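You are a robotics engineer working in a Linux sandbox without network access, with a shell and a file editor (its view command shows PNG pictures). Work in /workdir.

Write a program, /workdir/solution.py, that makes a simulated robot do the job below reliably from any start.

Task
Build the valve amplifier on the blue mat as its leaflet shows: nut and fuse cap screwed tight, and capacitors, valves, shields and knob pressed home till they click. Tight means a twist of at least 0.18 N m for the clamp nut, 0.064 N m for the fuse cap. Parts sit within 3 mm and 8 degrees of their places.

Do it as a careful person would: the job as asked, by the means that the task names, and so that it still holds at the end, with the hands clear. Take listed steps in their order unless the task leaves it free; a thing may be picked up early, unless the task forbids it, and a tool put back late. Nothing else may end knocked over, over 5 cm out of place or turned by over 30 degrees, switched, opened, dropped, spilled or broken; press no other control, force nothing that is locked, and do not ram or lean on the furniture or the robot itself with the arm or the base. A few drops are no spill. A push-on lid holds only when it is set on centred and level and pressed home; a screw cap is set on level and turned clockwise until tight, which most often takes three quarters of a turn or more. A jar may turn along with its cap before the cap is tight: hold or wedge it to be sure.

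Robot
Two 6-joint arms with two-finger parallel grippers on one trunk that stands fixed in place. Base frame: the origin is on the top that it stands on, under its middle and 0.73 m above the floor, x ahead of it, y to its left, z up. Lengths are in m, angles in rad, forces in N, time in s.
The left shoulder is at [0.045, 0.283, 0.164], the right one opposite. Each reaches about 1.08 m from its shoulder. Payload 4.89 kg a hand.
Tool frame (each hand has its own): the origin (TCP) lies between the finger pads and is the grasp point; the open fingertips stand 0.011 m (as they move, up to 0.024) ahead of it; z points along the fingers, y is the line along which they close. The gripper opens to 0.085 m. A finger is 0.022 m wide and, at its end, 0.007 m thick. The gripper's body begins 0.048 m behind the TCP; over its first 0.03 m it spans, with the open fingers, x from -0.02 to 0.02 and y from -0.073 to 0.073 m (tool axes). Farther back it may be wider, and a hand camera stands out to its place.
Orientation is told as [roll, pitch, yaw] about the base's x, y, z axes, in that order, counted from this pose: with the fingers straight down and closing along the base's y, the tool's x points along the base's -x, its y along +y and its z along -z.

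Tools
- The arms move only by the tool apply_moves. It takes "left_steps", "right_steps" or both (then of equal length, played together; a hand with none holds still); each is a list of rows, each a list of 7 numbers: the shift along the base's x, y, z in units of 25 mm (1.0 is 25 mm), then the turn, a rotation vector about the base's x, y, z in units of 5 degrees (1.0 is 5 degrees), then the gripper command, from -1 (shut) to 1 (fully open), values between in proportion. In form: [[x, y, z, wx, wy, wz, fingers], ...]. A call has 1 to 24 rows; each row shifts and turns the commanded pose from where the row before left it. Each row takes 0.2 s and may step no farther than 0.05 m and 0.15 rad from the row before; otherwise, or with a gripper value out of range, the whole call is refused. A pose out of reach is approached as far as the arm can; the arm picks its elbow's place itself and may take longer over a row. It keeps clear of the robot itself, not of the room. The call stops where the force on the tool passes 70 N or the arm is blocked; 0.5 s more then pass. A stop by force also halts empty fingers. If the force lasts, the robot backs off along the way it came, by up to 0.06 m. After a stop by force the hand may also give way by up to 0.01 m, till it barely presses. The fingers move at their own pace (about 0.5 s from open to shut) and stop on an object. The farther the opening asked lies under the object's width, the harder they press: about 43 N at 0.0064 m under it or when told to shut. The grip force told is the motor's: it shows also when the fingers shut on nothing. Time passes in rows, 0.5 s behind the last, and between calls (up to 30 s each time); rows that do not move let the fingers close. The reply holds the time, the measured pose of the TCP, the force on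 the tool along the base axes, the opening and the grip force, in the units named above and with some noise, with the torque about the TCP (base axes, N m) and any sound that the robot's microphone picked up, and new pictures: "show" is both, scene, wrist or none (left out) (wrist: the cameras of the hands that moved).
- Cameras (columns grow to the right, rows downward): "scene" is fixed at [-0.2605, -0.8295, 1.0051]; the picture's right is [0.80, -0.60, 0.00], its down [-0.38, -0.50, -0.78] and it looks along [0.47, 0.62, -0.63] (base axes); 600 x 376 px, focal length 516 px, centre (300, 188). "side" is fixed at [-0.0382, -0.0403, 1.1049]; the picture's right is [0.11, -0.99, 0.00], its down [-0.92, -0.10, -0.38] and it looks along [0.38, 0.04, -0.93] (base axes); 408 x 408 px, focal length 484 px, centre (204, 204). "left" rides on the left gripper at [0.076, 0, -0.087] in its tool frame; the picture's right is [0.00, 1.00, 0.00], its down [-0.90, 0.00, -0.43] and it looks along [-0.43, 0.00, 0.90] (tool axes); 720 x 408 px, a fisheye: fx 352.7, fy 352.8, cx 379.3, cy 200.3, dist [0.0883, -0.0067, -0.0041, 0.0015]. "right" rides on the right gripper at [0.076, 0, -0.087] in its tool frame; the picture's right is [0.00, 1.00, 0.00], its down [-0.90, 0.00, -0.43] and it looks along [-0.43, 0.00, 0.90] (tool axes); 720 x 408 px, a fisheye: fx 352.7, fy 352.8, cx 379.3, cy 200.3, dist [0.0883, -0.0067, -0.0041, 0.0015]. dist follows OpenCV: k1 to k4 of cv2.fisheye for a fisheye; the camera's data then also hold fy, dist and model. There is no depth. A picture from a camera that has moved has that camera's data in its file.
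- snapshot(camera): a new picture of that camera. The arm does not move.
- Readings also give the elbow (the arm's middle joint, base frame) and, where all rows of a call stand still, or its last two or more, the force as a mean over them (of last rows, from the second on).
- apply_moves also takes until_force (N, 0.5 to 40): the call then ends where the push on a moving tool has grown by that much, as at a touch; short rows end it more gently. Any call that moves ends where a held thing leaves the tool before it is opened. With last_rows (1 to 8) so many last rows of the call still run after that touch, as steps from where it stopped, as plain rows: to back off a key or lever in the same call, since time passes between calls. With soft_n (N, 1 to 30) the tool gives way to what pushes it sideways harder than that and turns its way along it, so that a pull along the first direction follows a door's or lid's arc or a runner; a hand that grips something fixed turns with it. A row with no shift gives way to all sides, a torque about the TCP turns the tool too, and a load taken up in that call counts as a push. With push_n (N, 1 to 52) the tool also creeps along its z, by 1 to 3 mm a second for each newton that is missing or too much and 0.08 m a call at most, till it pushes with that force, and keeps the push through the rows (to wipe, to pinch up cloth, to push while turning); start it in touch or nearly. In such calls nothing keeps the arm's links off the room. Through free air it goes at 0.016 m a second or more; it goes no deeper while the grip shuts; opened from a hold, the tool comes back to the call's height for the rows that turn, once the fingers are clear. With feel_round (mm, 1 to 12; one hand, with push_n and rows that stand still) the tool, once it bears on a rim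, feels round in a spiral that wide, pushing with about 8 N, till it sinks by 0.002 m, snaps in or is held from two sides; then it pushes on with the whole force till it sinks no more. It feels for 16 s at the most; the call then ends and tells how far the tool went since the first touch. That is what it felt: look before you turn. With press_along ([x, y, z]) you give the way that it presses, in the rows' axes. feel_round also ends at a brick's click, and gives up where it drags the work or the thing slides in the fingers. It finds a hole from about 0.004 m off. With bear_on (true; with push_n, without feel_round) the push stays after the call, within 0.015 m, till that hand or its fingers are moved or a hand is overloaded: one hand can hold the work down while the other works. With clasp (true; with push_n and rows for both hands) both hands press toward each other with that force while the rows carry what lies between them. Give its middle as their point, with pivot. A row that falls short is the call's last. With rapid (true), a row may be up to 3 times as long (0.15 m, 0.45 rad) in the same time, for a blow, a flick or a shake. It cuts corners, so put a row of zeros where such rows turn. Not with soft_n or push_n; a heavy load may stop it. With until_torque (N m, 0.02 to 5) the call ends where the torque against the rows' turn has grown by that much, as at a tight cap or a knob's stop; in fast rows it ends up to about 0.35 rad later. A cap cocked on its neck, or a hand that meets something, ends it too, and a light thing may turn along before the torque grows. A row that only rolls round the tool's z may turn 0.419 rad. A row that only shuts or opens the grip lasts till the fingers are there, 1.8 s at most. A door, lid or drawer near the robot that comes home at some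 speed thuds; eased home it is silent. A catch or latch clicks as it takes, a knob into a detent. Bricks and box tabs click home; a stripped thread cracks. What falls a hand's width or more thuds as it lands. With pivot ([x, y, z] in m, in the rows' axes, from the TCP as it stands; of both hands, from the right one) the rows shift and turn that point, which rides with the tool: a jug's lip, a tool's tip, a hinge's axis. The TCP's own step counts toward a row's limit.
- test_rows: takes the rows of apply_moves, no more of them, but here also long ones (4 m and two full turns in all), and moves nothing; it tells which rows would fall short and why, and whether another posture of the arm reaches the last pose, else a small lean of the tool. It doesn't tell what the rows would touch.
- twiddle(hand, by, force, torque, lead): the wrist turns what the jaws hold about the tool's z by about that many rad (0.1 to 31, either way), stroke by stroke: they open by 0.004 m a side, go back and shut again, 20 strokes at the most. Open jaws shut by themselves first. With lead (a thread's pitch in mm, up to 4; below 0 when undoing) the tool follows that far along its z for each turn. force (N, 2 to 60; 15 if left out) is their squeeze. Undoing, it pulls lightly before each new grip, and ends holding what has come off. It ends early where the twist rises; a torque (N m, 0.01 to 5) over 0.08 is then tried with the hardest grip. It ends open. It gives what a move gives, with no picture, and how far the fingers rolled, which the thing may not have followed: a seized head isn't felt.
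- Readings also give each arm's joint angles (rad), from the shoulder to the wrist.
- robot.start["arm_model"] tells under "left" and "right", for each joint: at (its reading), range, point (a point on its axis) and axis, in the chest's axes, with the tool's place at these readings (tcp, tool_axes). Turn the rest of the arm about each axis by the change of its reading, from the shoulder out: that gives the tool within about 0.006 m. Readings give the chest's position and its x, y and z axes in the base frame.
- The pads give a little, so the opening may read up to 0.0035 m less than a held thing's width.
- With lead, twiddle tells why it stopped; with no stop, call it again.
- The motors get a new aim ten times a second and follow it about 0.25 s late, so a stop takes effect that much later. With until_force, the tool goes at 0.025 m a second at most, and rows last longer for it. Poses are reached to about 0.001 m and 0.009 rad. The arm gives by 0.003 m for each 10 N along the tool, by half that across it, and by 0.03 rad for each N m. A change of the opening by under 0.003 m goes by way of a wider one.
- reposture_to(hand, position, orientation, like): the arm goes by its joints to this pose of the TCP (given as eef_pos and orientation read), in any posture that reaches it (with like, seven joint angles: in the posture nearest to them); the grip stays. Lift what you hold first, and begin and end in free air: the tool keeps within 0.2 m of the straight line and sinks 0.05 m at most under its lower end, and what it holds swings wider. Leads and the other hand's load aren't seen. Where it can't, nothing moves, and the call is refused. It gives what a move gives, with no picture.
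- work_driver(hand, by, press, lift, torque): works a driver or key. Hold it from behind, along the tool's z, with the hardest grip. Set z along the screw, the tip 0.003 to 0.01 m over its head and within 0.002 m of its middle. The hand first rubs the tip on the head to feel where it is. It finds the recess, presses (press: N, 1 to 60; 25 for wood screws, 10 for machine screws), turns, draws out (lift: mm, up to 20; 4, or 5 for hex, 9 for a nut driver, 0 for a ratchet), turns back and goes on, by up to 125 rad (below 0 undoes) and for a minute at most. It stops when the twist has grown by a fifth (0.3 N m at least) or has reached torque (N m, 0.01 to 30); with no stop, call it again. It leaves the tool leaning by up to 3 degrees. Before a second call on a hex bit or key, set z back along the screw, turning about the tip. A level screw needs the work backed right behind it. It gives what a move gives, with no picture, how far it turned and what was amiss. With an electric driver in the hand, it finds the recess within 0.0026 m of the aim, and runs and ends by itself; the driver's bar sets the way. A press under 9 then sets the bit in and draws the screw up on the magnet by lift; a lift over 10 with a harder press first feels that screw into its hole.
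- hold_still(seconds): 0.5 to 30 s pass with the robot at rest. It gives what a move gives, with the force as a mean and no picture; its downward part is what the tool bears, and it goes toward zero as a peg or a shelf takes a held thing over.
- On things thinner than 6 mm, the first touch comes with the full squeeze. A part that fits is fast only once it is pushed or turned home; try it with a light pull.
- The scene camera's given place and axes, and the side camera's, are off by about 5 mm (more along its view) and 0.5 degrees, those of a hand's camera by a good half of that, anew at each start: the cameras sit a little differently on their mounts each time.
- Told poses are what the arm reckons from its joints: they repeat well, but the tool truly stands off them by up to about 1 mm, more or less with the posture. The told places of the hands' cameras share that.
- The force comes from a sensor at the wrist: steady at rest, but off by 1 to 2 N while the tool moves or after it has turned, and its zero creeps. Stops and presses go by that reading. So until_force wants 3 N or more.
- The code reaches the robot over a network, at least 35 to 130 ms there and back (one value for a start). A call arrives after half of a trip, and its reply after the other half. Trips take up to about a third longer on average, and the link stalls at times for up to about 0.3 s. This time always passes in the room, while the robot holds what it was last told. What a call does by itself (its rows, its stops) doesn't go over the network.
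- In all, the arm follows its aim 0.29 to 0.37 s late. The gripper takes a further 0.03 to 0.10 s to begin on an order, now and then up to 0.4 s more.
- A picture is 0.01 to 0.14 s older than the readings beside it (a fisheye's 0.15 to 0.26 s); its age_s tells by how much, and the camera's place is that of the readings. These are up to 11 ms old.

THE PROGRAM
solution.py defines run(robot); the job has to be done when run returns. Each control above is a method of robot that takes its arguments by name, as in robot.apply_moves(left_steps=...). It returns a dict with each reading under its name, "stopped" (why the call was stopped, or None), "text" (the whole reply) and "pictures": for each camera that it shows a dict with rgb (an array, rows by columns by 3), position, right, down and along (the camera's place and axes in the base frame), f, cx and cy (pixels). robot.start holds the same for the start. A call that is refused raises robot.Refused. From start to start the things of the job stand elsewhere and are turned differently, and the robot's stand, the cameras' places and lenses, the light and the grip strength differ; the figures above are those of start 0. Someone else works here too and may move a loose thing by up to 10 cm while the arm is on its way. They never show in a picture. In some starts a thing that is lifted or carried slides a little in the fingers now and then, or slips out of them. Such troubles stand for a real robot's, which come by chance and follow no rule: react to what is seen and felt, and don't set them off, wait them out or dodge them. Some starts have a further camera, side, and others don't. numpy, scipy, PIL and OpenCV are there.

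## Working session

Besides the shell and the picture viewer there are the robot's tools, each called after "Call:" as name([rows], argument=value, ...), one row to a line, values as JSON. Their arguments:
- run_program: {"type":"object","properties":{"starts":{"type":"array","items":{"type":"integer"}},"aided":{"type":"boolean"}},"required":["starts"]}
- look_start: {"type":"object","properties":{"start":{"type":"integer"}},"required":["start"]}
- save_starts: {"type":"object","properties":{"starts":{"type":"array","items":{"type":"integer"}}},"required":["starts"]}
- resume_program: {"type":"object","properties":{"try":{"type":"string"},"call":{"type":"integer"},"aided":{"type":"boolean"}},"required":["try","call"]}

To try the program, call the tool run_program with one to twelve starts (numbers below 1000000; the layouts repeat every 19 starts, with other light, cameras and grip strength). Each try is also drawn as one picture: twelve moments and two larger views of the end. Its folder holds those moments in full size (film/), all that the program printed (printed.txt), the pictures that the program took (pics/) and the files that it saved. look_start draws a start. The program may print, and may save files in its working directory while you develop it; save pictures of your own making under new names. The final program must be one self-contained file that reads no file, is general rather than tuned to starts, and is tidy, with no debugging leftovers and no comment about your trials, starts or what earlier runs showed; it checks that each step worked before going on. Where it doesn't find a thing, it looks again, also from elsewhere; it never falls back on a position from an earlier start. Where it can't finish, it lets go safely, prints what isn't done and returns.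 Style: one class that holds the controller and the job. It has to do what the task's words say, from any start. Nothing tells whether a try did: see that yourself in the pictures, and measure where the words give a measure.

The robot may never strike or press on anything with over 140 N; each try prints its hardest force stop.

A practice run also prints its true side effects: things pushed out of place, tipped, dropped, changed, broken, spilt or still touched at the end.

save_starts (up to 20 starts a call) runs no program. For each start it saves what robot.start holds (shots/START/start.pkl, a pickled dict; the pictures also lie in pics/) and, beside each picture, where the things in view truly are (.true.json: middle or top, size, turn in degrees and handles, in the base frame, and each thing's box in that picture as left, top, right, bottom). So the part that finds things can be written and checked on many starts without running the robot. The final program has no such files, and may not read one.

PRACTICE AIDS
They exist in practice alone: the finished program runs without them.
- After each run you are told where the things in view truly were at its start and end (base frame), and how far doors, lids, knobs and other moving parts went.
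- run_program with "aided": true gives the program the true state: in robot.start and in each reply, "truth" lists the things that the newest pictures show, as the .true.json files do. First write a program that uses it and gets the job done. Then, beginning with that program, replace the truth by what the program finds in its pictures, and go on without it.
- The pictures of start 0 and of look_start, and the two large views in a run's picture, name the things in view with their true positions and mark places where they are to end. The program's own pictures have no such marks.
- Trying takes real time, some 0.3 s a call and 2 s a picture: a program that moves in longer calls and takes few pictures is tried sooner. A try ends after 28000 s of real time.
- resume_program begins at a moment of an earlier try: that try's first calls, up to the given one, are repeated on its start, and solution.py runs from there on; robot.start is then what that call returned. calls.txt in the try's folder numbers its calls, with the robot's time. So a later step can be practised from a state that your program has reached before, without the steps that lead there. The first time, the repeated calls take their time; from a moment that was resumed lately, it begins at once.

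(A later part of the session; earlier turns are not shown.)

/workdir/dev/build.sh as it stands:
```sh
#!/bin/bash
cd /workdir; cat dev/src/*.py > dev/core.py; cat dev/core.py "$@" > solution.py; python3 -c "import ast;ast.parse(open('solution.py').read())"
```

View /workdir/runs/034_start148/film.png

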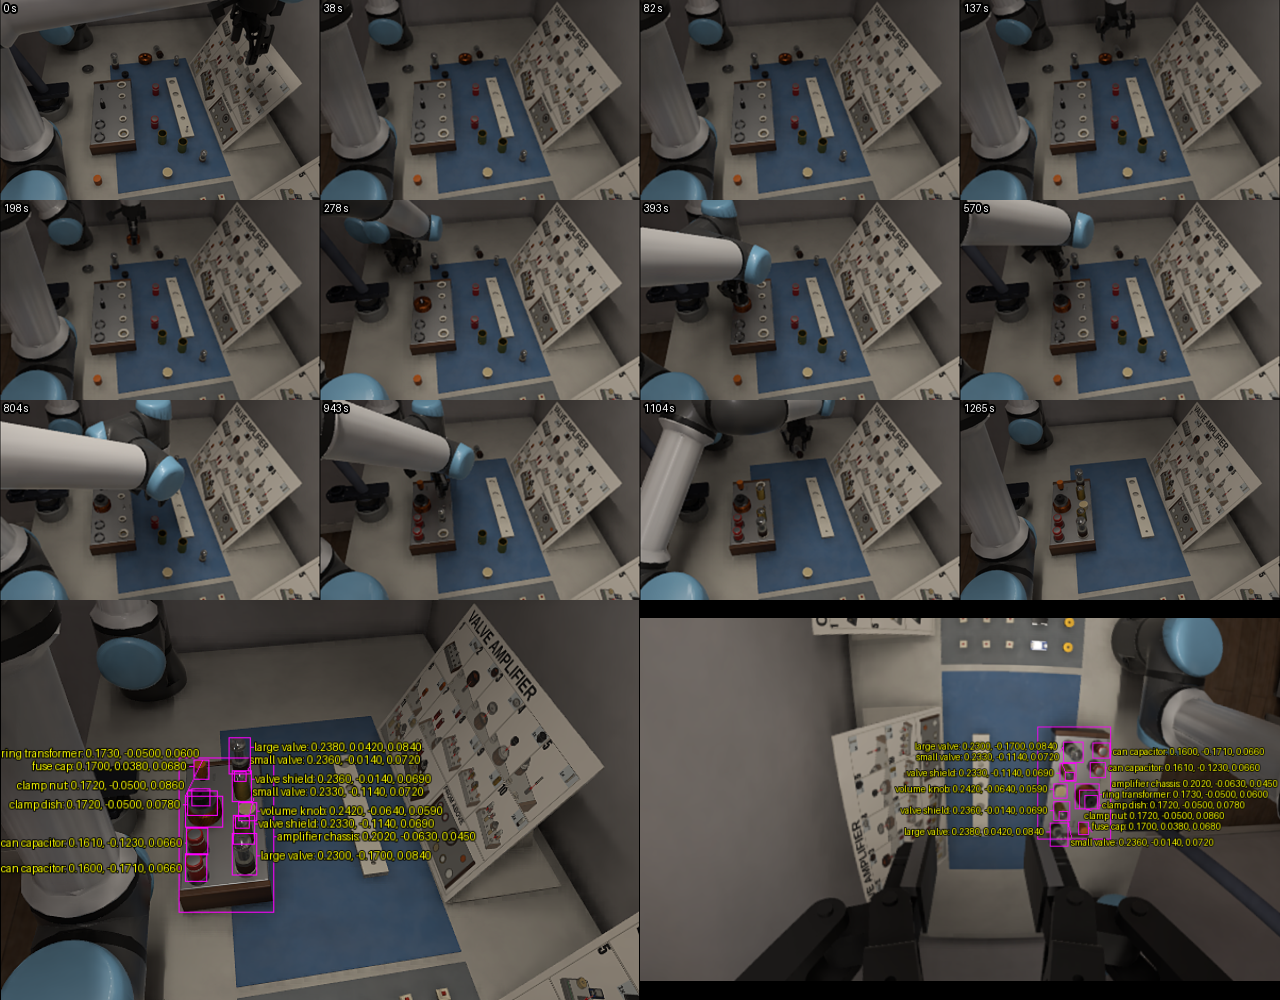

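```bash
cd /workdir; cat dev/drop.py dev/ds.py; grep -B4 -A8 PICKFAIL runs/034_start142/log.txt | cut -c1-170 | head -24; grep -h -B2 PICKFAIL runs/034_start1{37,48}/log.txt | cut -c1-170; grep -c -E "left the|thud" runs/0{19,2[0-24-9],3}*/log.txt | grep -v ':0'
```

```text
class D(L):
    armed=None; phase=None
    def rows(b,h,poses):
        r=super().rows(h,poses)
        if getattr(b,'cut',None) is not None:
            for x in r[b.cut:]: x[6]=min(1,2*(b.opening(h)+0.008)/FULL_OPENING-1)
        return r
    def follow(b,h,poses,**k):
        names=[f.name for f in traceback.extract_stack()]
        ph=None
        if b.armed and b.grips(h) and 'install' in names and np.ptp(poses[:,:3],axis=0).max()>0.004:
            ph='travel' if 'travel' in names else 'descent' if 'approach' not in names else None
        if ph is None or ph!=b.armed: return super().follow(h,poses,**k)
        b.armed=None; n=len(poses)-1; i=int(b.rng.integers(min(1,n-1),min(n,22))); kind=b.held[h].kind; b.cut=i
        super().follow(h,poses[:i+4]); b.cut=None; b.stay(h,1); b.note(b.robot.hold_still(seconds=2.0))
        T=sorted([t for t in b.robot.truth if TRUE.get(t['name'])==kind.name],key=lambda t:np.linalg.norm((b.pose(h)[:3]-t['centre'])[:2]))
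        b.p('DROP',kind.name,ph,'at',b.pose(h)[:3]*1e3,[(t['centre'],t['tilt']) for t in T])
        return 'the held thing left the tool'
    def build(b):
        b.rng=np.random.default_rng(int(abs(b.chassis.foot[0])*1e9)); b.clear_chassis()
        needs={'transformer':['dish','nut'],'dish':['nut']}
        while not all(s.done for s in b.seats) and not any(b.held.values()) and b.reading['clock']<LIMIT:
            kind=next(s.kind for s in b.seats if not s.done); w=b.wanted(kind)
            b.armed=b.rng.choice(['travel','travel','travel','descent']) if b.rng.random()<CHANCE.get(kind.name,0.5) else None
            for a in range(4):
                b.work_on(kind,a)
                if b.wanted(kind)<w: break
            else:
                b.p('SKIP',kind.name); seat=b.next_seat(kind)
                b.seats=[s for s in b.seats if s is not seat and s.kind.name not in needs.get(kind.name,[])]
L=D
LIMIT=3000; CHANCE={'transformer':.8,'dish':.9,'nut':.9,'fuse':.9,'fuse cap':.9,'knob':.9}
import sys,glob,re
for d in sorted(glob.glob('/workdir/runs/%s_*'%sys.argv[1])):
    print('==',d[-11:]); cur=None
    for l in open(d+'/log.txt'):
        w=l.split()
        if len(w)<3: continue
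        if w[2]=='DROP':
            m=re.search(r'DROP (.*?) (travel|descent|withdraw|thrown) at (\[.*?\]) (\[.*)',l); T=eval(m.group(4))
            cur='%s %s %s %s '%(w[0],m.group(1),m.group(2)[0],'z%.0f t%d'%(T[0][0][2]*1e3,T[0][1]) if T else '?')
        else:
            k={'SURVEY':'S','examine':'e','PICKFAIL':'f','picked':'p','setdown':'d','MISFIT':'m','CRASH':'CRASH','PRESSED':'P'}.get(w[2],'')
            if 'pop' in l: k+='!'
            if 'GONE' in l: k+='g'
            if cur is None and k in('f','g','S','CRASH','P') and int(w[0])>75: cur=w[0]+' nodrop '
            if cur is not None:
                cur+=k
                if w[2] in('INSTALLED','SKIP'): print(' ',cur,'OK' if w[2][0]=='I' else 'SKIP '+' '.join(w[3:])); cur=None
    if cur: print(' ',cur)
328 899   INSTALLED ('small valve', -50, -33, 0)
328 899 PICK small valve [ 214.1 -293.5   13.1] left DETOUR (x27.1 z25.2 a-80.0) risk 1.1
337 922   locate v [50, 51] moved [-0.5  0.5  0.1] 1deg s0.53 notruth 
339 928     until_force=4 -> FORCE  at [ 212.2 -325.2   40.5] F [ 0.5 -0.8  1.4] w34.8 
341 930   PICKFAIL w34.8 g0
341 930 PICK small valve [ 213.5 -293.    13.2] left DETOUR (x-27.1 z25.2 a80.0) risk 1.3
349 952   locate v [52, 53] moved [-0.2 -0.3 -0.1] 0deg s0.41 notruth 
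351 957     until_force=4 -> FORCE  at [ 211.5 -325.2   40.7] F [0.2 0.2 0.7] w34.8 
353 960   PICKFAIL w34.8 g0
353 960 PICK small valve [ 213.4 -293.4   13.1] left DETOUR (x0.0 z15.3 a180.0) risk 1.0
361 980   locate v [54, 55] moved [-0.3  0.5 -0.6] 0deg s0.44 notruth 
366 990   picked w50.8 g46
366 990 NOTRAVEL right [0.33, -0.13, 0.64, 0.0, 0.0, 2.07] [0.44, -0.29, 0.64, 0.0, 0.0, 1.57]
372 1011     until_force=3 -> FORCE  at [ 250.5 -210.8   28.9] F [ 0.1 -0.4  1. ] w50.8 
375 1015   setdown [ 224.5 -210.    12.3] [1. 0. 0.]
375 1015 PICK small valve [ 224.5 -210.    12.3] left DETOUR (x14.9 z36.5 a-50.0) risk 0.6
382 1030   locate v [56, 57] moved [-0.9 -1.8  0.1] 1deg s0.24 notruth 
220 653 PICK fuse cap [ 332.  -103.4   12.8] right DETOUR (x8.0 z18.6 a180.0) risk 1.3
227 671   locate v [39, 40] moved [-8.5 24.3  2. ] 176deg s0.74 notruth 
228 674   PICKFAIL w38.8 g0
--
73 154 PICK transformer [349.  221.8   0.3] left direct (x0.0 z27.4 a0.0) risk 0.4
80 167   locate v [22, 23] moved [-0.7 -1.   2.2] 4deg s0.41 notruth 
81 170   PICKFAIL w70.4 g0
runs/020_start58/log.txt:2
runs/022_start67/log.txt:1
runs/022_start72/log.txt:1
runs/033_start125/log.txt:1
```

```bash
cd /workdir; for r in 020_start58 022_start67 022_start72 033_start125; do echo == $r; grep -B2 -A4 -E "left the|thud" runs/$r/log.txt | cut -c1-150; done; grep -c -E "GONE" runs/0{19,2[0-24-9],3}*/log.txt | grep -v ':0'
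```

```text
== 020_start58
223 794   locate v [34, 35] moved [ 0.3  0.5 -0.1] s0.68 err [-0.   0.7 -0.1] tilt 0/0 cpu 1 
228 804   picked w24.4 g24
229 807      -> the held thing left the tool  togo 59.8 off [-28.1 -20.9] F [-0.1 -0.7  0.7] w0.0 HEARD thud
229 807 NOTRAVEL right [0.3, 0.18, 0.15, 0.0, 0.01, 0.94] [0.33, 0.21, 0.15, 0.0, -0.0, 0.98]
229 807   MISFIT ('capacitor', -110, 38, 0)
265 875 SURVEY True cpu 33 knob [484 -68] 0 s0.79; shield [487  79] 0 s0.77; capacitor [ 269 -165] 0 s0.73; shield [ 358 -101] 0 s0.73; large valve [3
265 875 PICK capacitor [165.4  60.   12.4] right DETOUR (x-12.9 z32.3 a60.0) risk 1.1
273 924   locate v [47, 48] moved [0.  1.  0.2] s0.75 err [-0.2  1.  -0.4] tilt 90/90 cpu 1 
278 935      -> the held thing left the tool  at [155.1   3.6  98.3] F [0.  0.7 0.3] w0.0 
278 935   PICKFAIL w0.0 g18
313 996 SURVEY True cpu 41 shield [ 358 -101] 0 s0.80; knob [485 -68] 2 s0.79; shield [487  79] 0 s0.78; capacitor [ 269 -165] 0 s0.71; small valve [3
313 996 PICK capacitor [ 268.9 -165.     2.1] right direct (x0.0 z43.8 a0.0) risk 0.4
320 1037   locate v [60, 61] moved [ 0.2  0.1 -0.1] s0.65 err [ 0.1  0.2 -0. ] tilt 0/0 cpu 1 
== 022_start67
69 150 PICK transformer [104.4 -39.4   0.1] right DETOUR (x-3.8 z26.8 a20.0) risk 0.4
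77 172   locate v [21, 22] moved [ 0.8 -0.  -0.2] s0.46 err [-0.8 -0.4 -0.1] tilt 0/0 cpu 1 
81 183      -> the held thing left the tool  at [131.5 -47.5  87.9] F [-0.2 -0.3 -0.3] w0.0 
82 184   PICKFAIL w0.0 g30
118 248 SURVEY True cpu 22 fuse [ 430 -165] 0 s0.40; shield [ 410 -225] 0 s0.79; shield [ 191 -141] 5 s0.78; capacitor [ 468 -202] 0 s0.77; knob [480 
118 248 PICK transformer [116.4 -51.    0.4] right direct (x0.0 z27.4 a0.0) risk 0.6
126 287   locate v [34, 35] moved [ 0.5  0.  -0.5] s0.44 err [-1.  -0.  -0.1] tilt 0/0 cpu 1 
== 022_start72
122 250   picked w45.6 g41
122 250 NOTRAVEL left [0.33, 0.13, 0.64, 0.0, 0.0, -2.07] [0.44, 0.29, 0.64, 0.0, 0.0, -1.57]
123 254      -> the held thing left the tool  togo 98.8 off [124.9 -99.2] F [-4.8 -1.4 -2.6] w0.0 HEARD thud
123 254 NOTRAVEL right [0.3, -0.15, 0.2, 0.01, 0.01, 0.0] [0.3, -0.15, 0.2, 0.0, -0.0, 0.0]
123 254   MISFIT ('dish', 12, 30, 28)
163 359      -> row 5 (row 5: the arm would meet the other arm; short by 0.026 m and 0.0 rad)  at [-76.  127.4 351.5] F [-5.5 -3.2 -4.3] w85.3 
163 359 NOTRAVEL right [-0.08, 0.13, 0.35, 0.0, -0.5, -0.97] [-0.08, 0.13, 0.1, 0.0, -0.5, -0.97]
== 033_start125
61 94 PICK transformer [313.7 256.    2.2] left direct (x0.0 z27.4 a0.0) risk 0.4
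68 135   locate v [19, 20] moved [-0.1 -0.7 -0.2] 0deg s0.44 notruth 
73 145      -> the held thing left the tool  at [313.  255.4 127.6] F [-0.5 -0.7 -0.7] w0.0 
73 145   PICKFAIL w0.0 g24
121 228 SURVEY True cpu 26 fuse [431 -66] 0 s0.40; knob [ 438 -189] 0 s0.78; shield [ 508 -212] 0 s0.78; capacitor [ 107 -125] 0 s0.78; capacitor [ 35
121 228 PICK transformer [311.9 253.1   2.3] left direct (x0.0 z27.4 a0.0) risk 0.4
128 265   locate v [35, 36] moved [-0.2  0.5  0.1] 0deg s0.48 notruth 
runs/020_start63/log.txt:4
runs/024_start105/log.txt:1
runs/033_start127/log.txt:1
```

```bash
cd /workdir; cp -r dev/src dev/src.034; sed -i 's/^LIMIT=3000/LIMIT=3600/' dev/drop.py; dev/build.sh dev/log.py dev/drop.py; df -h /workdir | tail -1
```

```text
/dev/vda        252G  5.5G   76G   7% /
```

Call:
run_program(starts=[171,172,173,176,177,179], aided=true)

```text
start 171: the program ran to its end; ended at 3255 s after 1520 calls; force stops 0; side effects: none; picture: runs/035_start171/film.png
truly, at the start (base frame, m): amplifier chassis middle [0.291, 0.045, 0.046], turned -90.0 degrees; ring transformer middle [0.32, 0.387, 0.014], turned 177.0 degrees; clamp dish middle [0.454, 0.249, 0.007], turned 122.0 degrees; cartridge fuse middle [0.431, -0.065, 0.022], turned -90.0 degrees; clamp nut middle [0.32, 0.238, 0.012], turned 121.0 degrees; fuse cap middle [0.087, -0.037, 0.013], turned -77.0 degrees; can capacitor middle [0.154, -0.004, 0.021], turned -8.0 degrees; can capacitor middle [0.406, -0.25, 0.023], turned 170.0 degrees; small valve middle [0.449, -0.129, 0.028], turned 9.0 degrees; small valve middle [0.492, -0.025, 0.028], turned -3.0 degrees; valve shield middle [0.171, 0.171, 0.022], turned 45.0 degrees; valve shield middle [0.074, -0.094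, 0.022], turned 178.0 degrees; large valve middle [0.39, -0.064, 0.039], turned -109.0 degrees; large valve middle [0.374, 0.249, 0.039], turned -2.0 degrees; volume knob middle [0.38, -0.174, 0.011], turned -56.0 degrees; amplifier leaflet middle [0.63, 0.045, 0.133], turned -90.0 degrees
truly, at the end (base frame, m): amplifier chassis middle [0.285, 0.041, 0.046], turned -89.0 degrees; ring transformer middle [0.316, 0.03, 0.061], turned 40.0 degrees; clamp dish middle [0.316, 0.03, 0.08], turned 162.0 degrees; cartridge fuse middle [0.36, -0.032, 0.005], turned 0.0 degrees; clamp nut middle [-1.313, 0.273, -0.72], turned -148.0 degrees; fuse cap middle [0.322, -0.058, 0.07], turned 64.0 degrees; can capacitor middle [0.322, 0.152, 0.068], turned -15.0 degrees; can capacitor middle [0.322, 0.104, 0.068], turned -140.0 degrees; small valve middle [0.252, 0.091, 0.073], turned 13.0 degrees; small valve middle [0.253, -0.009, 0.073], turned 20.0 degrees; valve shield middle [0.252, 0.091, 0.069], turned -48.0 degrees; valve shield middle [0.253, -0.009, 0.069], turned 143.0 degrees; large valve middle [0.251, 0.147, 0.084], turned -78.0 degrees; large valve middle [0.254, -0.065, 0.084], turned 8.0 degrees; volume knob middle [0.245, 0.041, 0.059], turned 169.0 degrees
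The amplifier is built.
cpu 1060

start 172: the program ran to its end; ended at 3924 s after 1703 calls; force stops 0; side effects: none; picture: runs/035_start172/film.png
truly, at the start (base frame, m): amplifier chassis middle [0.291, 0.095, 0.046], turned -90.0 degrees; ring transformer middle [0.228, 0.443, 0.014], turned -49.0 degrees; clamp dish middle [0.289, 0.301, 0.007], turned -73.0 degrees; cartridge fuse middle [0.431, -0.015, 0.022], turned -90.0 degrees; clamp nut middle [0.437, 0.29, 0.012], turned 50.0 degrees; fuse cap middle [0.161, 0.083, 0.013], turned 56.0 degrees; can capacitor middle [0.269, -0.165, 0.023], turned -52.0 degrees; can capacitor middle [0.113, 0.031, 0.021], turned -155.0 degrees; small valve middle [0.347, 0.346, 0.028], turned 160.0 degrees; small valve middle [0.292, -0.08, 0.028], turned 119.0 degrees; valve shield middle [0.357, -0.101, 0.024], turned 30.0 degrees; valve shield middle [0.486, 0.079, 0.024], turned -151.0 degrees; large valve middle [0.393, 0.107, 0.039], turned -135.0 degrees; large valve middle [0.158, 0.3, 0.037], turned 99.0 degrees; volume knob middle [0.484, -0.068, 0.011], turned -2.0 degrees; amplifier leaflet middle [0.636, 0.058, 0.133], turned -91.0 degrees
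truly, at the end (base frame, m): 
Not fitted: large valve, large valve, knob
cpu 1080

start 173: the program ran to its end; ended at 3755 s after 511 calls; force stops 0; side effects: none; picture: runs/035_start173/film.png
truly, at the start (base frame, m): amplifier chassis middle [0.317, 0.133, 0.046], turned -91.0 degrees; ring transformer middle [0.15, 0.158, 0.014], turned 116.0 degrees; clamp dish middle [0.272, 0.338, 0.007], turned 59.0 degrees; cartridge fuse middle [0.431, -0.015, 0.022], turned -90.0 degrees; clamp nut middle [0.415, 0.33, 0.012], turned 18.0 degrees; fuse cap middle [0.408, -0.2, 0.015], turned -66.0 degrees; can capacitor middle [0.388, -0.069, 0.023], turned -4.0 degrees; can capacitor middle [0.113, -0.028, 0.021], turned -116.0 degrees; small valve middle [0.47, 0.267, 0.028], turned 167.0 degrees; small valve middle [0.115, 0.028, 0.026], turned 10.0 degrees; valve shield middle [0.323, -0.109, 0.024], turned -41.0 degrees; valve shield middle [0.233, -0.192, 0.024], turned -120.0 degrees; large valve middle [0.428, 0.432, 0.037], turned 89.0 degrees; large valve middle [0.469, 0.19, 0.039], turned 88.0 degrees; volume knob middle [0.118, -0.164, 0.009], turned 24.0 degrees; amplifier leaflet middle [0.627, 0.166, 0.133], turned -92.0 degrees
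truly, at the end (base frame, m): amplifier chassis middle [0.317, 0.133, 0.046], turned -91.0 degrees; ring transformer middle [0.279, 0.133, 0.061], turned 131.0 degrees; clamp dish middle [0.272, 0.338, 0.007], turned 59.0 degrees; clamp nut middle [0.415, 0.33, 0.012], turned 18.0 degrees; fuse cap middle [0.408, -0.2, 0.015], turned -66.0 degrees; can capacitor middle [0.388, -0.069, 0.023], turned -4.0 degrees; can capacitor middle [0.113, -0.028, 0.021], turned -116.0 degrees; small valve middle [0.47, 0.267, 0.028], turned 167.0 degrees; small valve middle [0.115, 0.028, 0.026], turned 10.0 degrees; valve shield middle [0.323, -0.109, 0.024], turned -41.0 degrees; valve shield middle [0.233, -0.192, 0.024], turned -120.0 degrees; large valve middle [0.428, 0.432, 0.037], turned 89.0 degrees; large valve middle [0.469, 0.19, 0.039], turned 88.0 degrees; volume knob middle [0.118, -0.164, 0.009], turned 24.0 degrees; brass nut middle [0.241, -0.24, 0.009], turned -90.0 degrees
Not fitted: shield, large valve, large valve, knob
cpu 4192

start 176: the program ran to its end; ended at 3406 s after 1491 calls; force stops 0; side effects: none; picture: runs/035_start176/film.png
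truly, at the start (base frame, m): amplifier chassis middle [0.241, 0.145, 0.046], turned -90.0 degrees; ring transformer middle [0.098, 0.157, 0.014], turned -55.0 degrees; clamp dish middle [0.346, 0.348, 0.007], turned -97.0 degrees; cartridge fuse middle [0.381, 0.035, 0.022], turned -90.0 degrees; clamp nut middle [0.197, 0.387, 0.012], turned -114.0 degrees; fuse cap middle [0.418, -0.022, 0.015], turned -72.0 degrees; can capacitor middle [0.309, -0.147, 0.023], turned 18.0 degrees; can capacitor middle [-0.027, 0.08, 0.021], turned -137.0 degrees; small valve middle [0.346, 0.252, 0.028], turned 50.0 degrees; small valve middle [0.219, 0.338, 0.028], turned -126.0 degrees; valve shield middle [0.085, 0.004, 0.022], turned 161.0 degrees; valve shield middle [0.22, -0.079, 0.024], turned -7.0 degrees; large valve middle [0.279, 0.377, 0.039], turned -132.0 degrees; large valve middle [0.298, 0.472, 0.037], turned -57.0 degrees; volume knob middle [0.429, 0.27, 0.011], turned -106.0 degrees; amplifier leaflet middle [0.576, 0.124, 0.133], turned -92.0 degrees
truly, at the end (base frame, m): amplifier chassis middle [0.24, 0.145, 0.046], turned -90.0 degrees; ring transformer middle [0.27, 0.133, 0.061], turned -30.0 degrees; clamp dish middle [0.27, 0.132, 0.079], turned -63.0 degrees; cartridge fuse middle [0.337, 0.04, 0.018], turned -116.0 degrees; clamp nut middle [0.27, 0.133, 0.088], turned -114.0 degrees; fuse cap middle [0.275, 0.044, 0.07], turned -165.0 degrees; can capacitor middle [0.278, 0.206, 0.068], turned -9.0 degrees; can capacitor middle [0.278, 0.254, 0.068], turned -80.0 degrees; small valve middle [0.207, 0.095, 0.073], turned 103.0 degrees; small valve middle [0.207, 0.195, 0.073], turned -90.0 degrees; valve shield middle [0.207, 0.195,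 0.069], turned 37.0 degrees; valve shield middle [0.207, 0.095, 0.069], turned 59.0 degrees; large valve middle [0.207, 0.251, 0.084], turned 100.0 degrees; large valve middle [0.207, 0.039, 0.084], turned 174.0 degrees; volume knob middle [0.2, 0.145, 0.059], turned 15.0 degrees
The amplifier is built.
cpu 948

start 177: the program ran to its end; ended at 3270 s after 1348 calls; force stops 0; side effects: none; picture: runs/035_start177/film.png
truly, at the start (base frame, m): amplifier chassis middle [0.256, -0.004, 0.046], turned -87.0 degrees; ring transformer middle [0.064, 0.11, 0.014], turned -120.0 degrees; clamp dish middle [0.379, 0.234, 0.007], turned -170.0 degrees; cartridge fuse middle [0.381, -0.115, 0.022], turned -90.0 degrees; clamp nut middle [0.309, 0.225, 0.012], turned -56.0 degrees; fuse cap middle [0.367, -0.297, 0.015], turned 170.0 degrees; can capacitor middle [0.214, -0.215, 0.023], turned 9.0 degrees; can capacitor middle [0.097, -0.184, 0.021], turned 64.0 degrees; small valve middle [0.375, -0.203, 0.028], turned -29.0 degrees; small valve middle [0.43, 0.101, 0.028], turned 37.0 degrees; valve shield middle [0.146, -0.238, 0.024], turned -160.0 degrees; valve shield middle [0.116, -0.053, 0.022], turned 81.0 degrees; large valve middle [0.235, 0.19, 0.039], turned -97.0 degrees; large valve middle [0.058, -0.066, 0.037], turned -112.0 degrees; volume knob middle [0.279, -0.241, 0.011], turned -129.0 degrees; amplifier leaflet middle [0.586, -0.008, 0.133], turned -89.0 degrees
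truly, at the end (base frame, m): amplifier chassis middle [0.256, -0.004, 0.046], turned -87.0 degrees; ring transformer middle [0.286, -0.014, 0.061], turned -147.0 degrees; clamp dish middle [0.286, -0.014, 0.079], turned -108.0 degrees; clamp nut middle [0.286, -0.015, 0.088], turned -41.0 degrees; fuse cap middle [0.296, -0.102, 0.07], turned -108.0 degrees; can capacitor middle [0.288, 0.108, 0.068], turned -119.0 degrees; can capacitor middle [0.291, 0.06, 0.068], turned -54.0 degrees; small valve middle [0.22, 0.044, 0.073], turned 21.0 degrees; small valve middle [0.225, -0.056, 0.073], turned 67.0 degrees; valve shield middle [0.225, -0.056, 0.069], turned -168.0 degrees; valve shield middle [0.22, 0.044, 0.069], turned -30.0 degrees; large valve middle [0.228, -0.112, 0.084], turned -159.0 degrees; large valve middle [0.217, 0.1, 0.084], turned -88.0 degrees; volume knob middle [0.24, 0.075, 0.061], turned -44.0 degrees
The amplifier is built.
cpu 1016

start 179: the program ran to its end; ended at 3617 s after 1492 calls; force stops 0; side effects: none; picture: runs/035_start179/film.png
truly, at the start (base frame, m): amplifier chassis middle [0.267, 0.098, 0.046], turned -85.0 degrees; ring transformer middle [0.127, 0.058, 0.015], turned -8.0 degrees; clamp dish middle [0.115, 0.257, 0.005], turned -10.0 degrees; cartridge fuse middle [0.381, -0.015, 0.022], turned -90.0 degrees; clamp nut middle [0.326, 0.32, 0.012], turned -175.0 degrees; fuse cap middle [0.439, 0.134, 0.015], turned -130.0 degrees; can capacitor middle [0.421, -0.131, 0.023], turned -45.0 degrees; can capacitor middle [0.063, -0.121, 0.021], turned -3.0 degrees; small valve middle [0.428, 0.193, 0.028], turned 172.0 degrees; small valve middle [0.263, -0.094, 0.028], turned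 132.0 degrees; valve shield middle [0.141, -0.065, 0.023], turned 56.0 degrees; valve shield middle [0.299, -0.19, 0.024], turned -156.0 degrees; large valve middle [0.425, -0.032, 0.039], turned -114.0 degrees; large valve middle [0.21, -0.111, 0.039], turned -88.0 degrees; volume knob middle [0.118, -0.133, 0.009], turned 33.0 degrees; keypad leaflet middle [0.58, -0.47, 0.133], turned -90.0 degrees
truly, at the end (base frame, m): amplifier chassis middle [0.266, 0.098, 0.046], turned -85.0 degrees; ring transformer middle [0.297, 0.089, 0.061], turned -24.0 degrees; clamp dish middle [0.297, 0.089, 0.079], turned -23.0 degrees; cartridge fuse middle [0.309, 0.001, 0.063], turned 129.0 degrees; clamp nut middle [0.297, 0.089, 0.088], turned -96.0 degrees; fuse cap middle [0.309, 0.002, 0.07], turned -142.0 degrees; can capacitor middle [0.295, 0.211, 0.068], turned 26.0 degrees; can capacitor middle [0.299, 0.163, 0.068], turned 150.0 degrees; small valve middle [0.229, 0.145, 0.073], turned -30.0 degrees; small valve middle [0.237, 0.046, 0.073], turned 177.0 degrees; valve shield middle [0.229, 0.145, 0.069], turned -66.0 degrees; valve shield middle [0.237, 0.046, 0.069], turned -126.0 degrees; large valve middle [0.425, -0.032, 0.039], turned -114.0 degrees; large valve middle [0.224, 0.201, 0.084], turned 26.0 degrees; volume knob middle [0.118, -0.133, 0.009], turned 33.0 degrees
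Not fitted: large valve, knob
cpu 1201
```

```bash
cd /workdir; dev/build.sh dev/log.py; python3 dev/ds.py 035 | cut -c1-150
```

```text
== 35_start171
  77 transformer t z29 t36 meeeeeeeeeSpdfpdp OK
  299 dish t z13 t164 mSfpdpdp OK
  430 nut t z14 t51 meSfeSpdeeeeeeeeS SKIP nut
  715 fuse t z5 t90 meeeeeeeeSS SKIP fuse
  923 fuse cap d z73 t0 meSp OK
  1033 capacitor t z13 t90 meSpdpdp OK
  1263 shield t z69 t0 mSp OK
  1352 large valve d z85 t0  OK
  1391 knob t z11 t0 mSfSp OK
== 35_start172
  80 transformer t z16 t0 meeeeeeeeSfSp OK
  298 dish t z58 t16 meSpdSp OK
  511 fuse d z76 t20 meeeeeeSeeeeeeeeSpdgfeeeeeeeeSf SKIP fuse
  933 fuse cap d z57 t90 meSfpdp OK
  1098 capacitor t z68 t0 mSp OK
  1251 small valve d z73 t0 meS!p OK
  1360 shield t z69 t0 mSp OK
  1446 shield t z24 t0 mSpdfeSpdpmdSpmd SKIP shield
== 35_start173
  76 transformer t z61 t0 meeeeeeeSffffffffeeeeeeeeSeeeeeeeeS SKIP transformer
  257 nodrop ffffffffffffffffSffffffffffffffff SKIP fuse
  289 nodrop ffffffffffffffffSffffffffffffffff SKIP fuse cap
  327 nodrop ffffffffffffffffSffffffffffffffff SKIP capacitor
  369 nodrop ffffffffffffffffSffffffffffffffff SKIP capacitor
  406 nodrop ffffffffffffffffSffffffffffffffff SKIP small valve
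  438 nodrop ffffffffffffffffSffffffffffffffff SKIP small valve
  475 nodrop ffffffffffffffffSffffffffffffffff SKIP shield
== 35_start176
  79 transformer d z61 t0 meSp OK
  175 dish d z80 t0 meSp OK
  269 nut t z16 t90 mSfpdpdp OK
  426 fuse t z18 t0 meeeeeeeeSeeeeeeeeSf SKIP fuse
  688 fuse cap t z60 t0 mSp OK
  847 small valve t z28 t0 mSp OK
  954 shield t z70 t0 meSpm OK
  1075 shield t z69 t0 meSpdpdp OK
  1230 large valve t z84 t0 mSp OK
  1317 knob d z61 t90 meSpdpdfpdpdp OK
== 35_start177
  77 transformer t z14 t0 mSp OK
  184 nut t z12 t0 mSp OK
  298 fuse t z5 t90 meSpdfffpdpdp OK
  461 fuse cap t z15 t0 mSp OK
  560 capacitor t z23 t0 mSp OK
  645 capacitor t z68 t0 meSpdp OK
  780 small valve t z73 t0 mSp OK
  915 shield d z70 t0 meSp OK
  1009 large valve t z16 t91 meSfgfeSp OK
  1171 nodrop ffffpdpdp OK
  1255 knob t z61 t90 meSS SKIP knob
== 35_start179
  133 dish d z80 t0 meSp OK
  346 nut t z16 t90 meeeeeeeeSpdp OK
  558 fuse t z63 t0 meeeeeeeeSp OK
  729 fuse cap t z60 t0 mSp OK
  835 capacitor d z69 t0 meS!p OK
  935 capacitor t z68 t0 mSp OK
  1016 small valve t z11 t89 meeeeeeeeSffffffffSfffffp OK
  1268 shield t z24 t0 mSpm OK
  1399 large valve t z39 t0 meSfffpdp OK
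```

```bash
cd /workdir; sed -n 3,34p runs/035_start173/log.txt | cut -c1-200 | uniq -w 60; echo; awk '$1>=1016 && $1<1268' runs/035_start179/log.txt | grep -v examine | cut -c1-170 | uniq -w 50 | head -40
```

```text
68 132   locate v [19, 20] moved [ 0.7 -0.9 -0.2] 0deg s0.63 err [ 1.1 -0.3 -0.3] tilt 0/0 
73 142   picked w54.9 g40
76 147 DROP transformer travel at [347.  119.  146.5] [([0.279, 0.133, 0.061], 0)]
76 147 NOTRAVEL left [0.35, 0.12, 0.15, 0.0, 0.0, -0.51] [0.35, 0.12, 0.15, 0.0, 0.0, -0.51]
76 147   MISFIT ('transformer', 12, 30, 0)
134 278   examine v 35 3 transformer [280.3 137.4  56.5] 20 s0.18 -> [273.9 131.2  65.2] s0.18 err [ 3.9 -2.3 14.9] tilt 40/0
139 296   examine v 38 1 transformer [-10.7 325.   18. ] 40 s0.17 -> [ -5.6 292.6  18. ] s0.21 err [-280.5  167.6  -32.3] tilt 40/0
149 315   examine v 39 3 transformer [279.7 132.3  66.8] 45 s0.09 -> [278.6 132.3  66.6] s0.06 err [ -2.7 -10.3  15.5] tilt 45/0
160 339   examine v 42 3 transformer [ 462.4 -416.3    2. ] 0 s0.17 -> [ 465.2 -424.3   30.1] s0.15 err [ 200.2 -557.3  -30.9] tilt 90/0
166 351   examine v 45 2 transformer [-30.7 -60.1  -0. ] 0 s0.16 -> [-28.7 -59.6   0.1] s-0.01 err [-307.7 -192.6  -46.9] tilt 0/0
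174 369 NOTRAVEL left [-0.07, 0.09, 0.13, 0.0, -0.25, -0.71] [0.01, -0.03, 0.14, 0.0, -0.5, 8.28]
174 369   examine v 47 2 transformer [-28.1  60.3  18. ] 40 s0.16 -> [-50.9  64.6  28. ] s0.12 err [-319.7  -78.   -33. ] tilt 90/0
174 369 NOTRAVEL left [-0.07, 0.09, 0.13, 0.0, -0.25, -0.71] [0.44, 0.29, 0.64, 0.0, 0.0, -1.57]
175 376 NOTRAVEL left [-0.07, 0.09, 0.13, 0.0, -0.25, -0.71] [0.44, 0.29, 0.64, 0.0, 0.0, -1.57]
176 380 NOTRAVEL left [-0.07, 0.09, 0.13, 0.0, -0.25, -0.71] [0.0, -0.09, 0.13, 0.0, -0.25, 2.61]
179 386 NOTRAVEL left [-0.11, 0.0, 0.14, 0.0, -0.5, -0.77] [-0.08, -0.12, 0.12, 0.0, -0.5, 7.21]
179 386   examine v 49 1 transformer [-26.3 -71.9  18. ] 40 s0.15 -> [ -2.9 -71.7  28. ] s0.55 err [-295.4 -201.   -33. ] tilt 90/0
179 386 SURVEY True cpu 179 fuse [431 -16] 0 s0.40; shield [ 323 -108] 0 s0.81; capacitor [388 -70] 0 s0.79; capacitor [113 -28] 0 s0.76; shield [ 233 -194] 8 s0.74; fuse cap [ 408 -200] 0 s0.73; nut 
179 386 PICK transformer [ -2.9 -71.7  28. ] right DETOUR (x-8.0 z9.6 a180.0) risk 0.5
179 386 NOTRAVEL left [-0.11, 0.0, 0.14, 0.0, -0.5, -0.77] [0.44, 0.29, 0.64, 0.0, 0.0, -1.57]
180 394 NOTRAVEL left [-0.11, 0.0, 0.14, 0.0, -0.5, -0.77] [0.44, 0.29, 0.64, 0.0, 0.0, -1.57]
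180 394   PICKFAIL w85.1 g0
180 394 PICK transformer [ -2.9 -71.7  28. ] left DETOUR (x8.0 z9.6 a-0.0) risk 0.9
181 400 NOTRAVEL left [-0.11, 0.0, 0.14, 0.0, -0.5, -0.77] [0.04, -0.09, 0.15, 0.0, -0.25, -3.44]
181 400   PICKFAIL w85.1 g0
181 400 PICK transformer [ -2.9 -71.7  28. ] left DETOUR (x-8.0 z9.6 a180.0) risk 1.3

1016 2409 DROP small valve travel at [227.9 146.  161.3] [([0.13, 0.048, 0.011], 89), ([0.428, 0.193, 0.028], 0)]
1016 2409 NOTRAVEL left [0.23, 0.15, 0.16, 0.0, -0.0, -0.65] [0.23, 0.15, 0.16, 0.0, -0.0, -0.65]
1016 2409   MISFIT ('small valve', -50, -33, 0)
1140 2690 SURVEY True cpu 135 shield [142 -66] 5 s0.80; shield [ 299 -190] 1 s0.74; knob [ 117 -133] 0 s0.67; large valve [ 210 -112] 0 s0.61; large valve [425 -32] 0 s0.
1140 2690 PICK small valve [105.6  51.8  10.7] left DETOUR (x8.9 z38.0 a-50.0) risk 0.7
1140 2690 NOTRAVEL left [-0.13, 0.06, 0.11, 0.0, -0.25, -0.21] [0.13, 0.06, 0.1, 0.0, 0.2, 1.45]
1140 2690   PICKFAIL w85.3 g0
1140 2690 PICK small valve [105.6  51.8  10.7] right DETOUR (x11.4 z36.5 a-50.0) risk 1.1
1140 2690 NOTRAVEL left [-0.13, 0.06, 0.11, 0.0, -0.25, -0.21] [0.44, 0.29, 0.64, 0.0, 0.0, -1.57]
1141 2710 NOTRAVEL left [-0.13, 0.06, 0.11, 0.0, -0.25, -0.21] [0.44, 0.29, 0.64, 0.0, 0.0, -1.57]
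1141 2710   PICKFAIL w85.3 g0
1141 2710 PICK small valve [105.6  51.8  10.7] right DETOUR (x8.9 z38.0 a-50.0) risk 1.5
1141 2710 NOTRAVEL left [-0.13, 0.06, 0.11, 0.0, -0.25, -0.21] [0.44, 0.29, 0.64, 0.0, 0.0, -1.57]
1142 2717 NOTRAVEL left [-0.13, 0.06, 0.11, 0.0, -0.25, -0.21] [0.44, 0.29, 0.64, 0.0, 0.0, -1.57]
1142 2717   PICKFAIL w85.3 g0
1142 2717 PICK small valve [105.6  51.8  10.7] left DETOUR (x8.9 z38.0 a-50.0) risk 1.7
1143 2724 NOTRAVEL left [-0.13, 0.06, 0.11, 0.0, -0.25, -0.21] [0.13, 0.06, 0.1, 0.0, 0.2, 1.53]
1143 2724   PICKFAIL w85.3 g0
1143 2724 PICK small valve [105.6  51.8  10.7] left DETOUR (x8.9 z38.0 a-50.0) risk 2.2
1143 2724 NOTRAVEL left [-0.13, 0.06, 0.11, 0.0, -0.25, -0.21] [0.13, 0.04, 0.1, 0.0, 0.0, 1.1]
1143 2724   PICKFAIL w85.3 g0
1143 2724 PICK small valve [105.6  51.8  10.7] right DETOUR (x20.6 z44.2 a-50.0) risk 2.4
1143 2724 NOTRAVEL left [-0.13, 0.06, 0.11, 0.0, -0.25, -0.21] [0.44, 0.29, 0.64, 0.0, 0.0, -1.57]
1144 2757 NOTRAVEL left [-0.13, 0.06, 0.11, 0.0, -0.25, -0.21] [0.44, 0.29, 0.64, 0.0, 0.0, -1.57]
1144 2757   PICKFAIL w85.3 g0
1144 2757 PICK small valve [105.6  51.8  10.7] right DETOUR (x-22.6 z29.3 a70.0) risk 0.5
1144 2757 NOTRAVEL left [-0.13, 0.06, 0.11, 0.0, -0.25, -0.21] [0.44, 0.29, 0.64, 0.0, 0.0, -1.57]
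1145 2764 NOTRAVEL left [-0.13, 0.06, 0.11, 0.0, -0.25, -0.21] [0.44, 0.29, 0.64, 0.0, 0.0, -1.57]
1145 2764   PICKFAIL w85.3 g0
1145 2764 PICK small valve [105.6  51.8  10.7] left DETOUR (x20.6 z44.2 a-50.0) risk 2.8
1146 2771 NOTRAVEL left [-0.13, 0.06, 0.11, 0.0, -0.25, -0.21] [0.13, 0.06, 0.1, 0.0, 0.2, 1.39]
1146 2771   PICKFAIL w85.3 g0
1146 2771 NOTRAVEL left [-0.13, 0.06, 0.11, 0.0, -0.25, -0.21] [0.32, 0.48, 0.22, 0.0, 0.0, -2.2]
1147 2804 NOTRAVEL left [-0.13, 0.06, 0.11, 0.0, -0.25, -0.21] [0.44, 0.29, 0.64, 0.0, 0.0, -1.57]
1165 2832 SURVEY True cpu 69 shield [ 299 -190] 1 s0.76; shield [142 -66] 5 s0.76; knob [ 118 -133] 0 s0.72; large valve [ 210 -112] 0 s0.63; large valve [425 -32] 1 s0.5
1165 2832 PICK small valve [427.8 192.9   2.2] right direct (x0.0 z45.0 a0.0) risk 0.5
1165 2832 NOTRAVEL left [-0.13, 0.06, 0.11, 0.0, -0.25, -0.21] [0.44, 0.29, 0.64, 0.0, 0.0, -1.57]
1166 2848 NOTRAVEL left [-0.13, 0.06, 0.11, 0.0, -0.25, -0.21] [0.44, 0.29, 0.64, 0.0, 0.0, -1.57]
1166 2848   PICKFAIL w85.3 g0
1166 2848 PICK small valve [427.8 192.9   2.2] right direct (x0.0 z45.0 a0.0) risk 0.6
```

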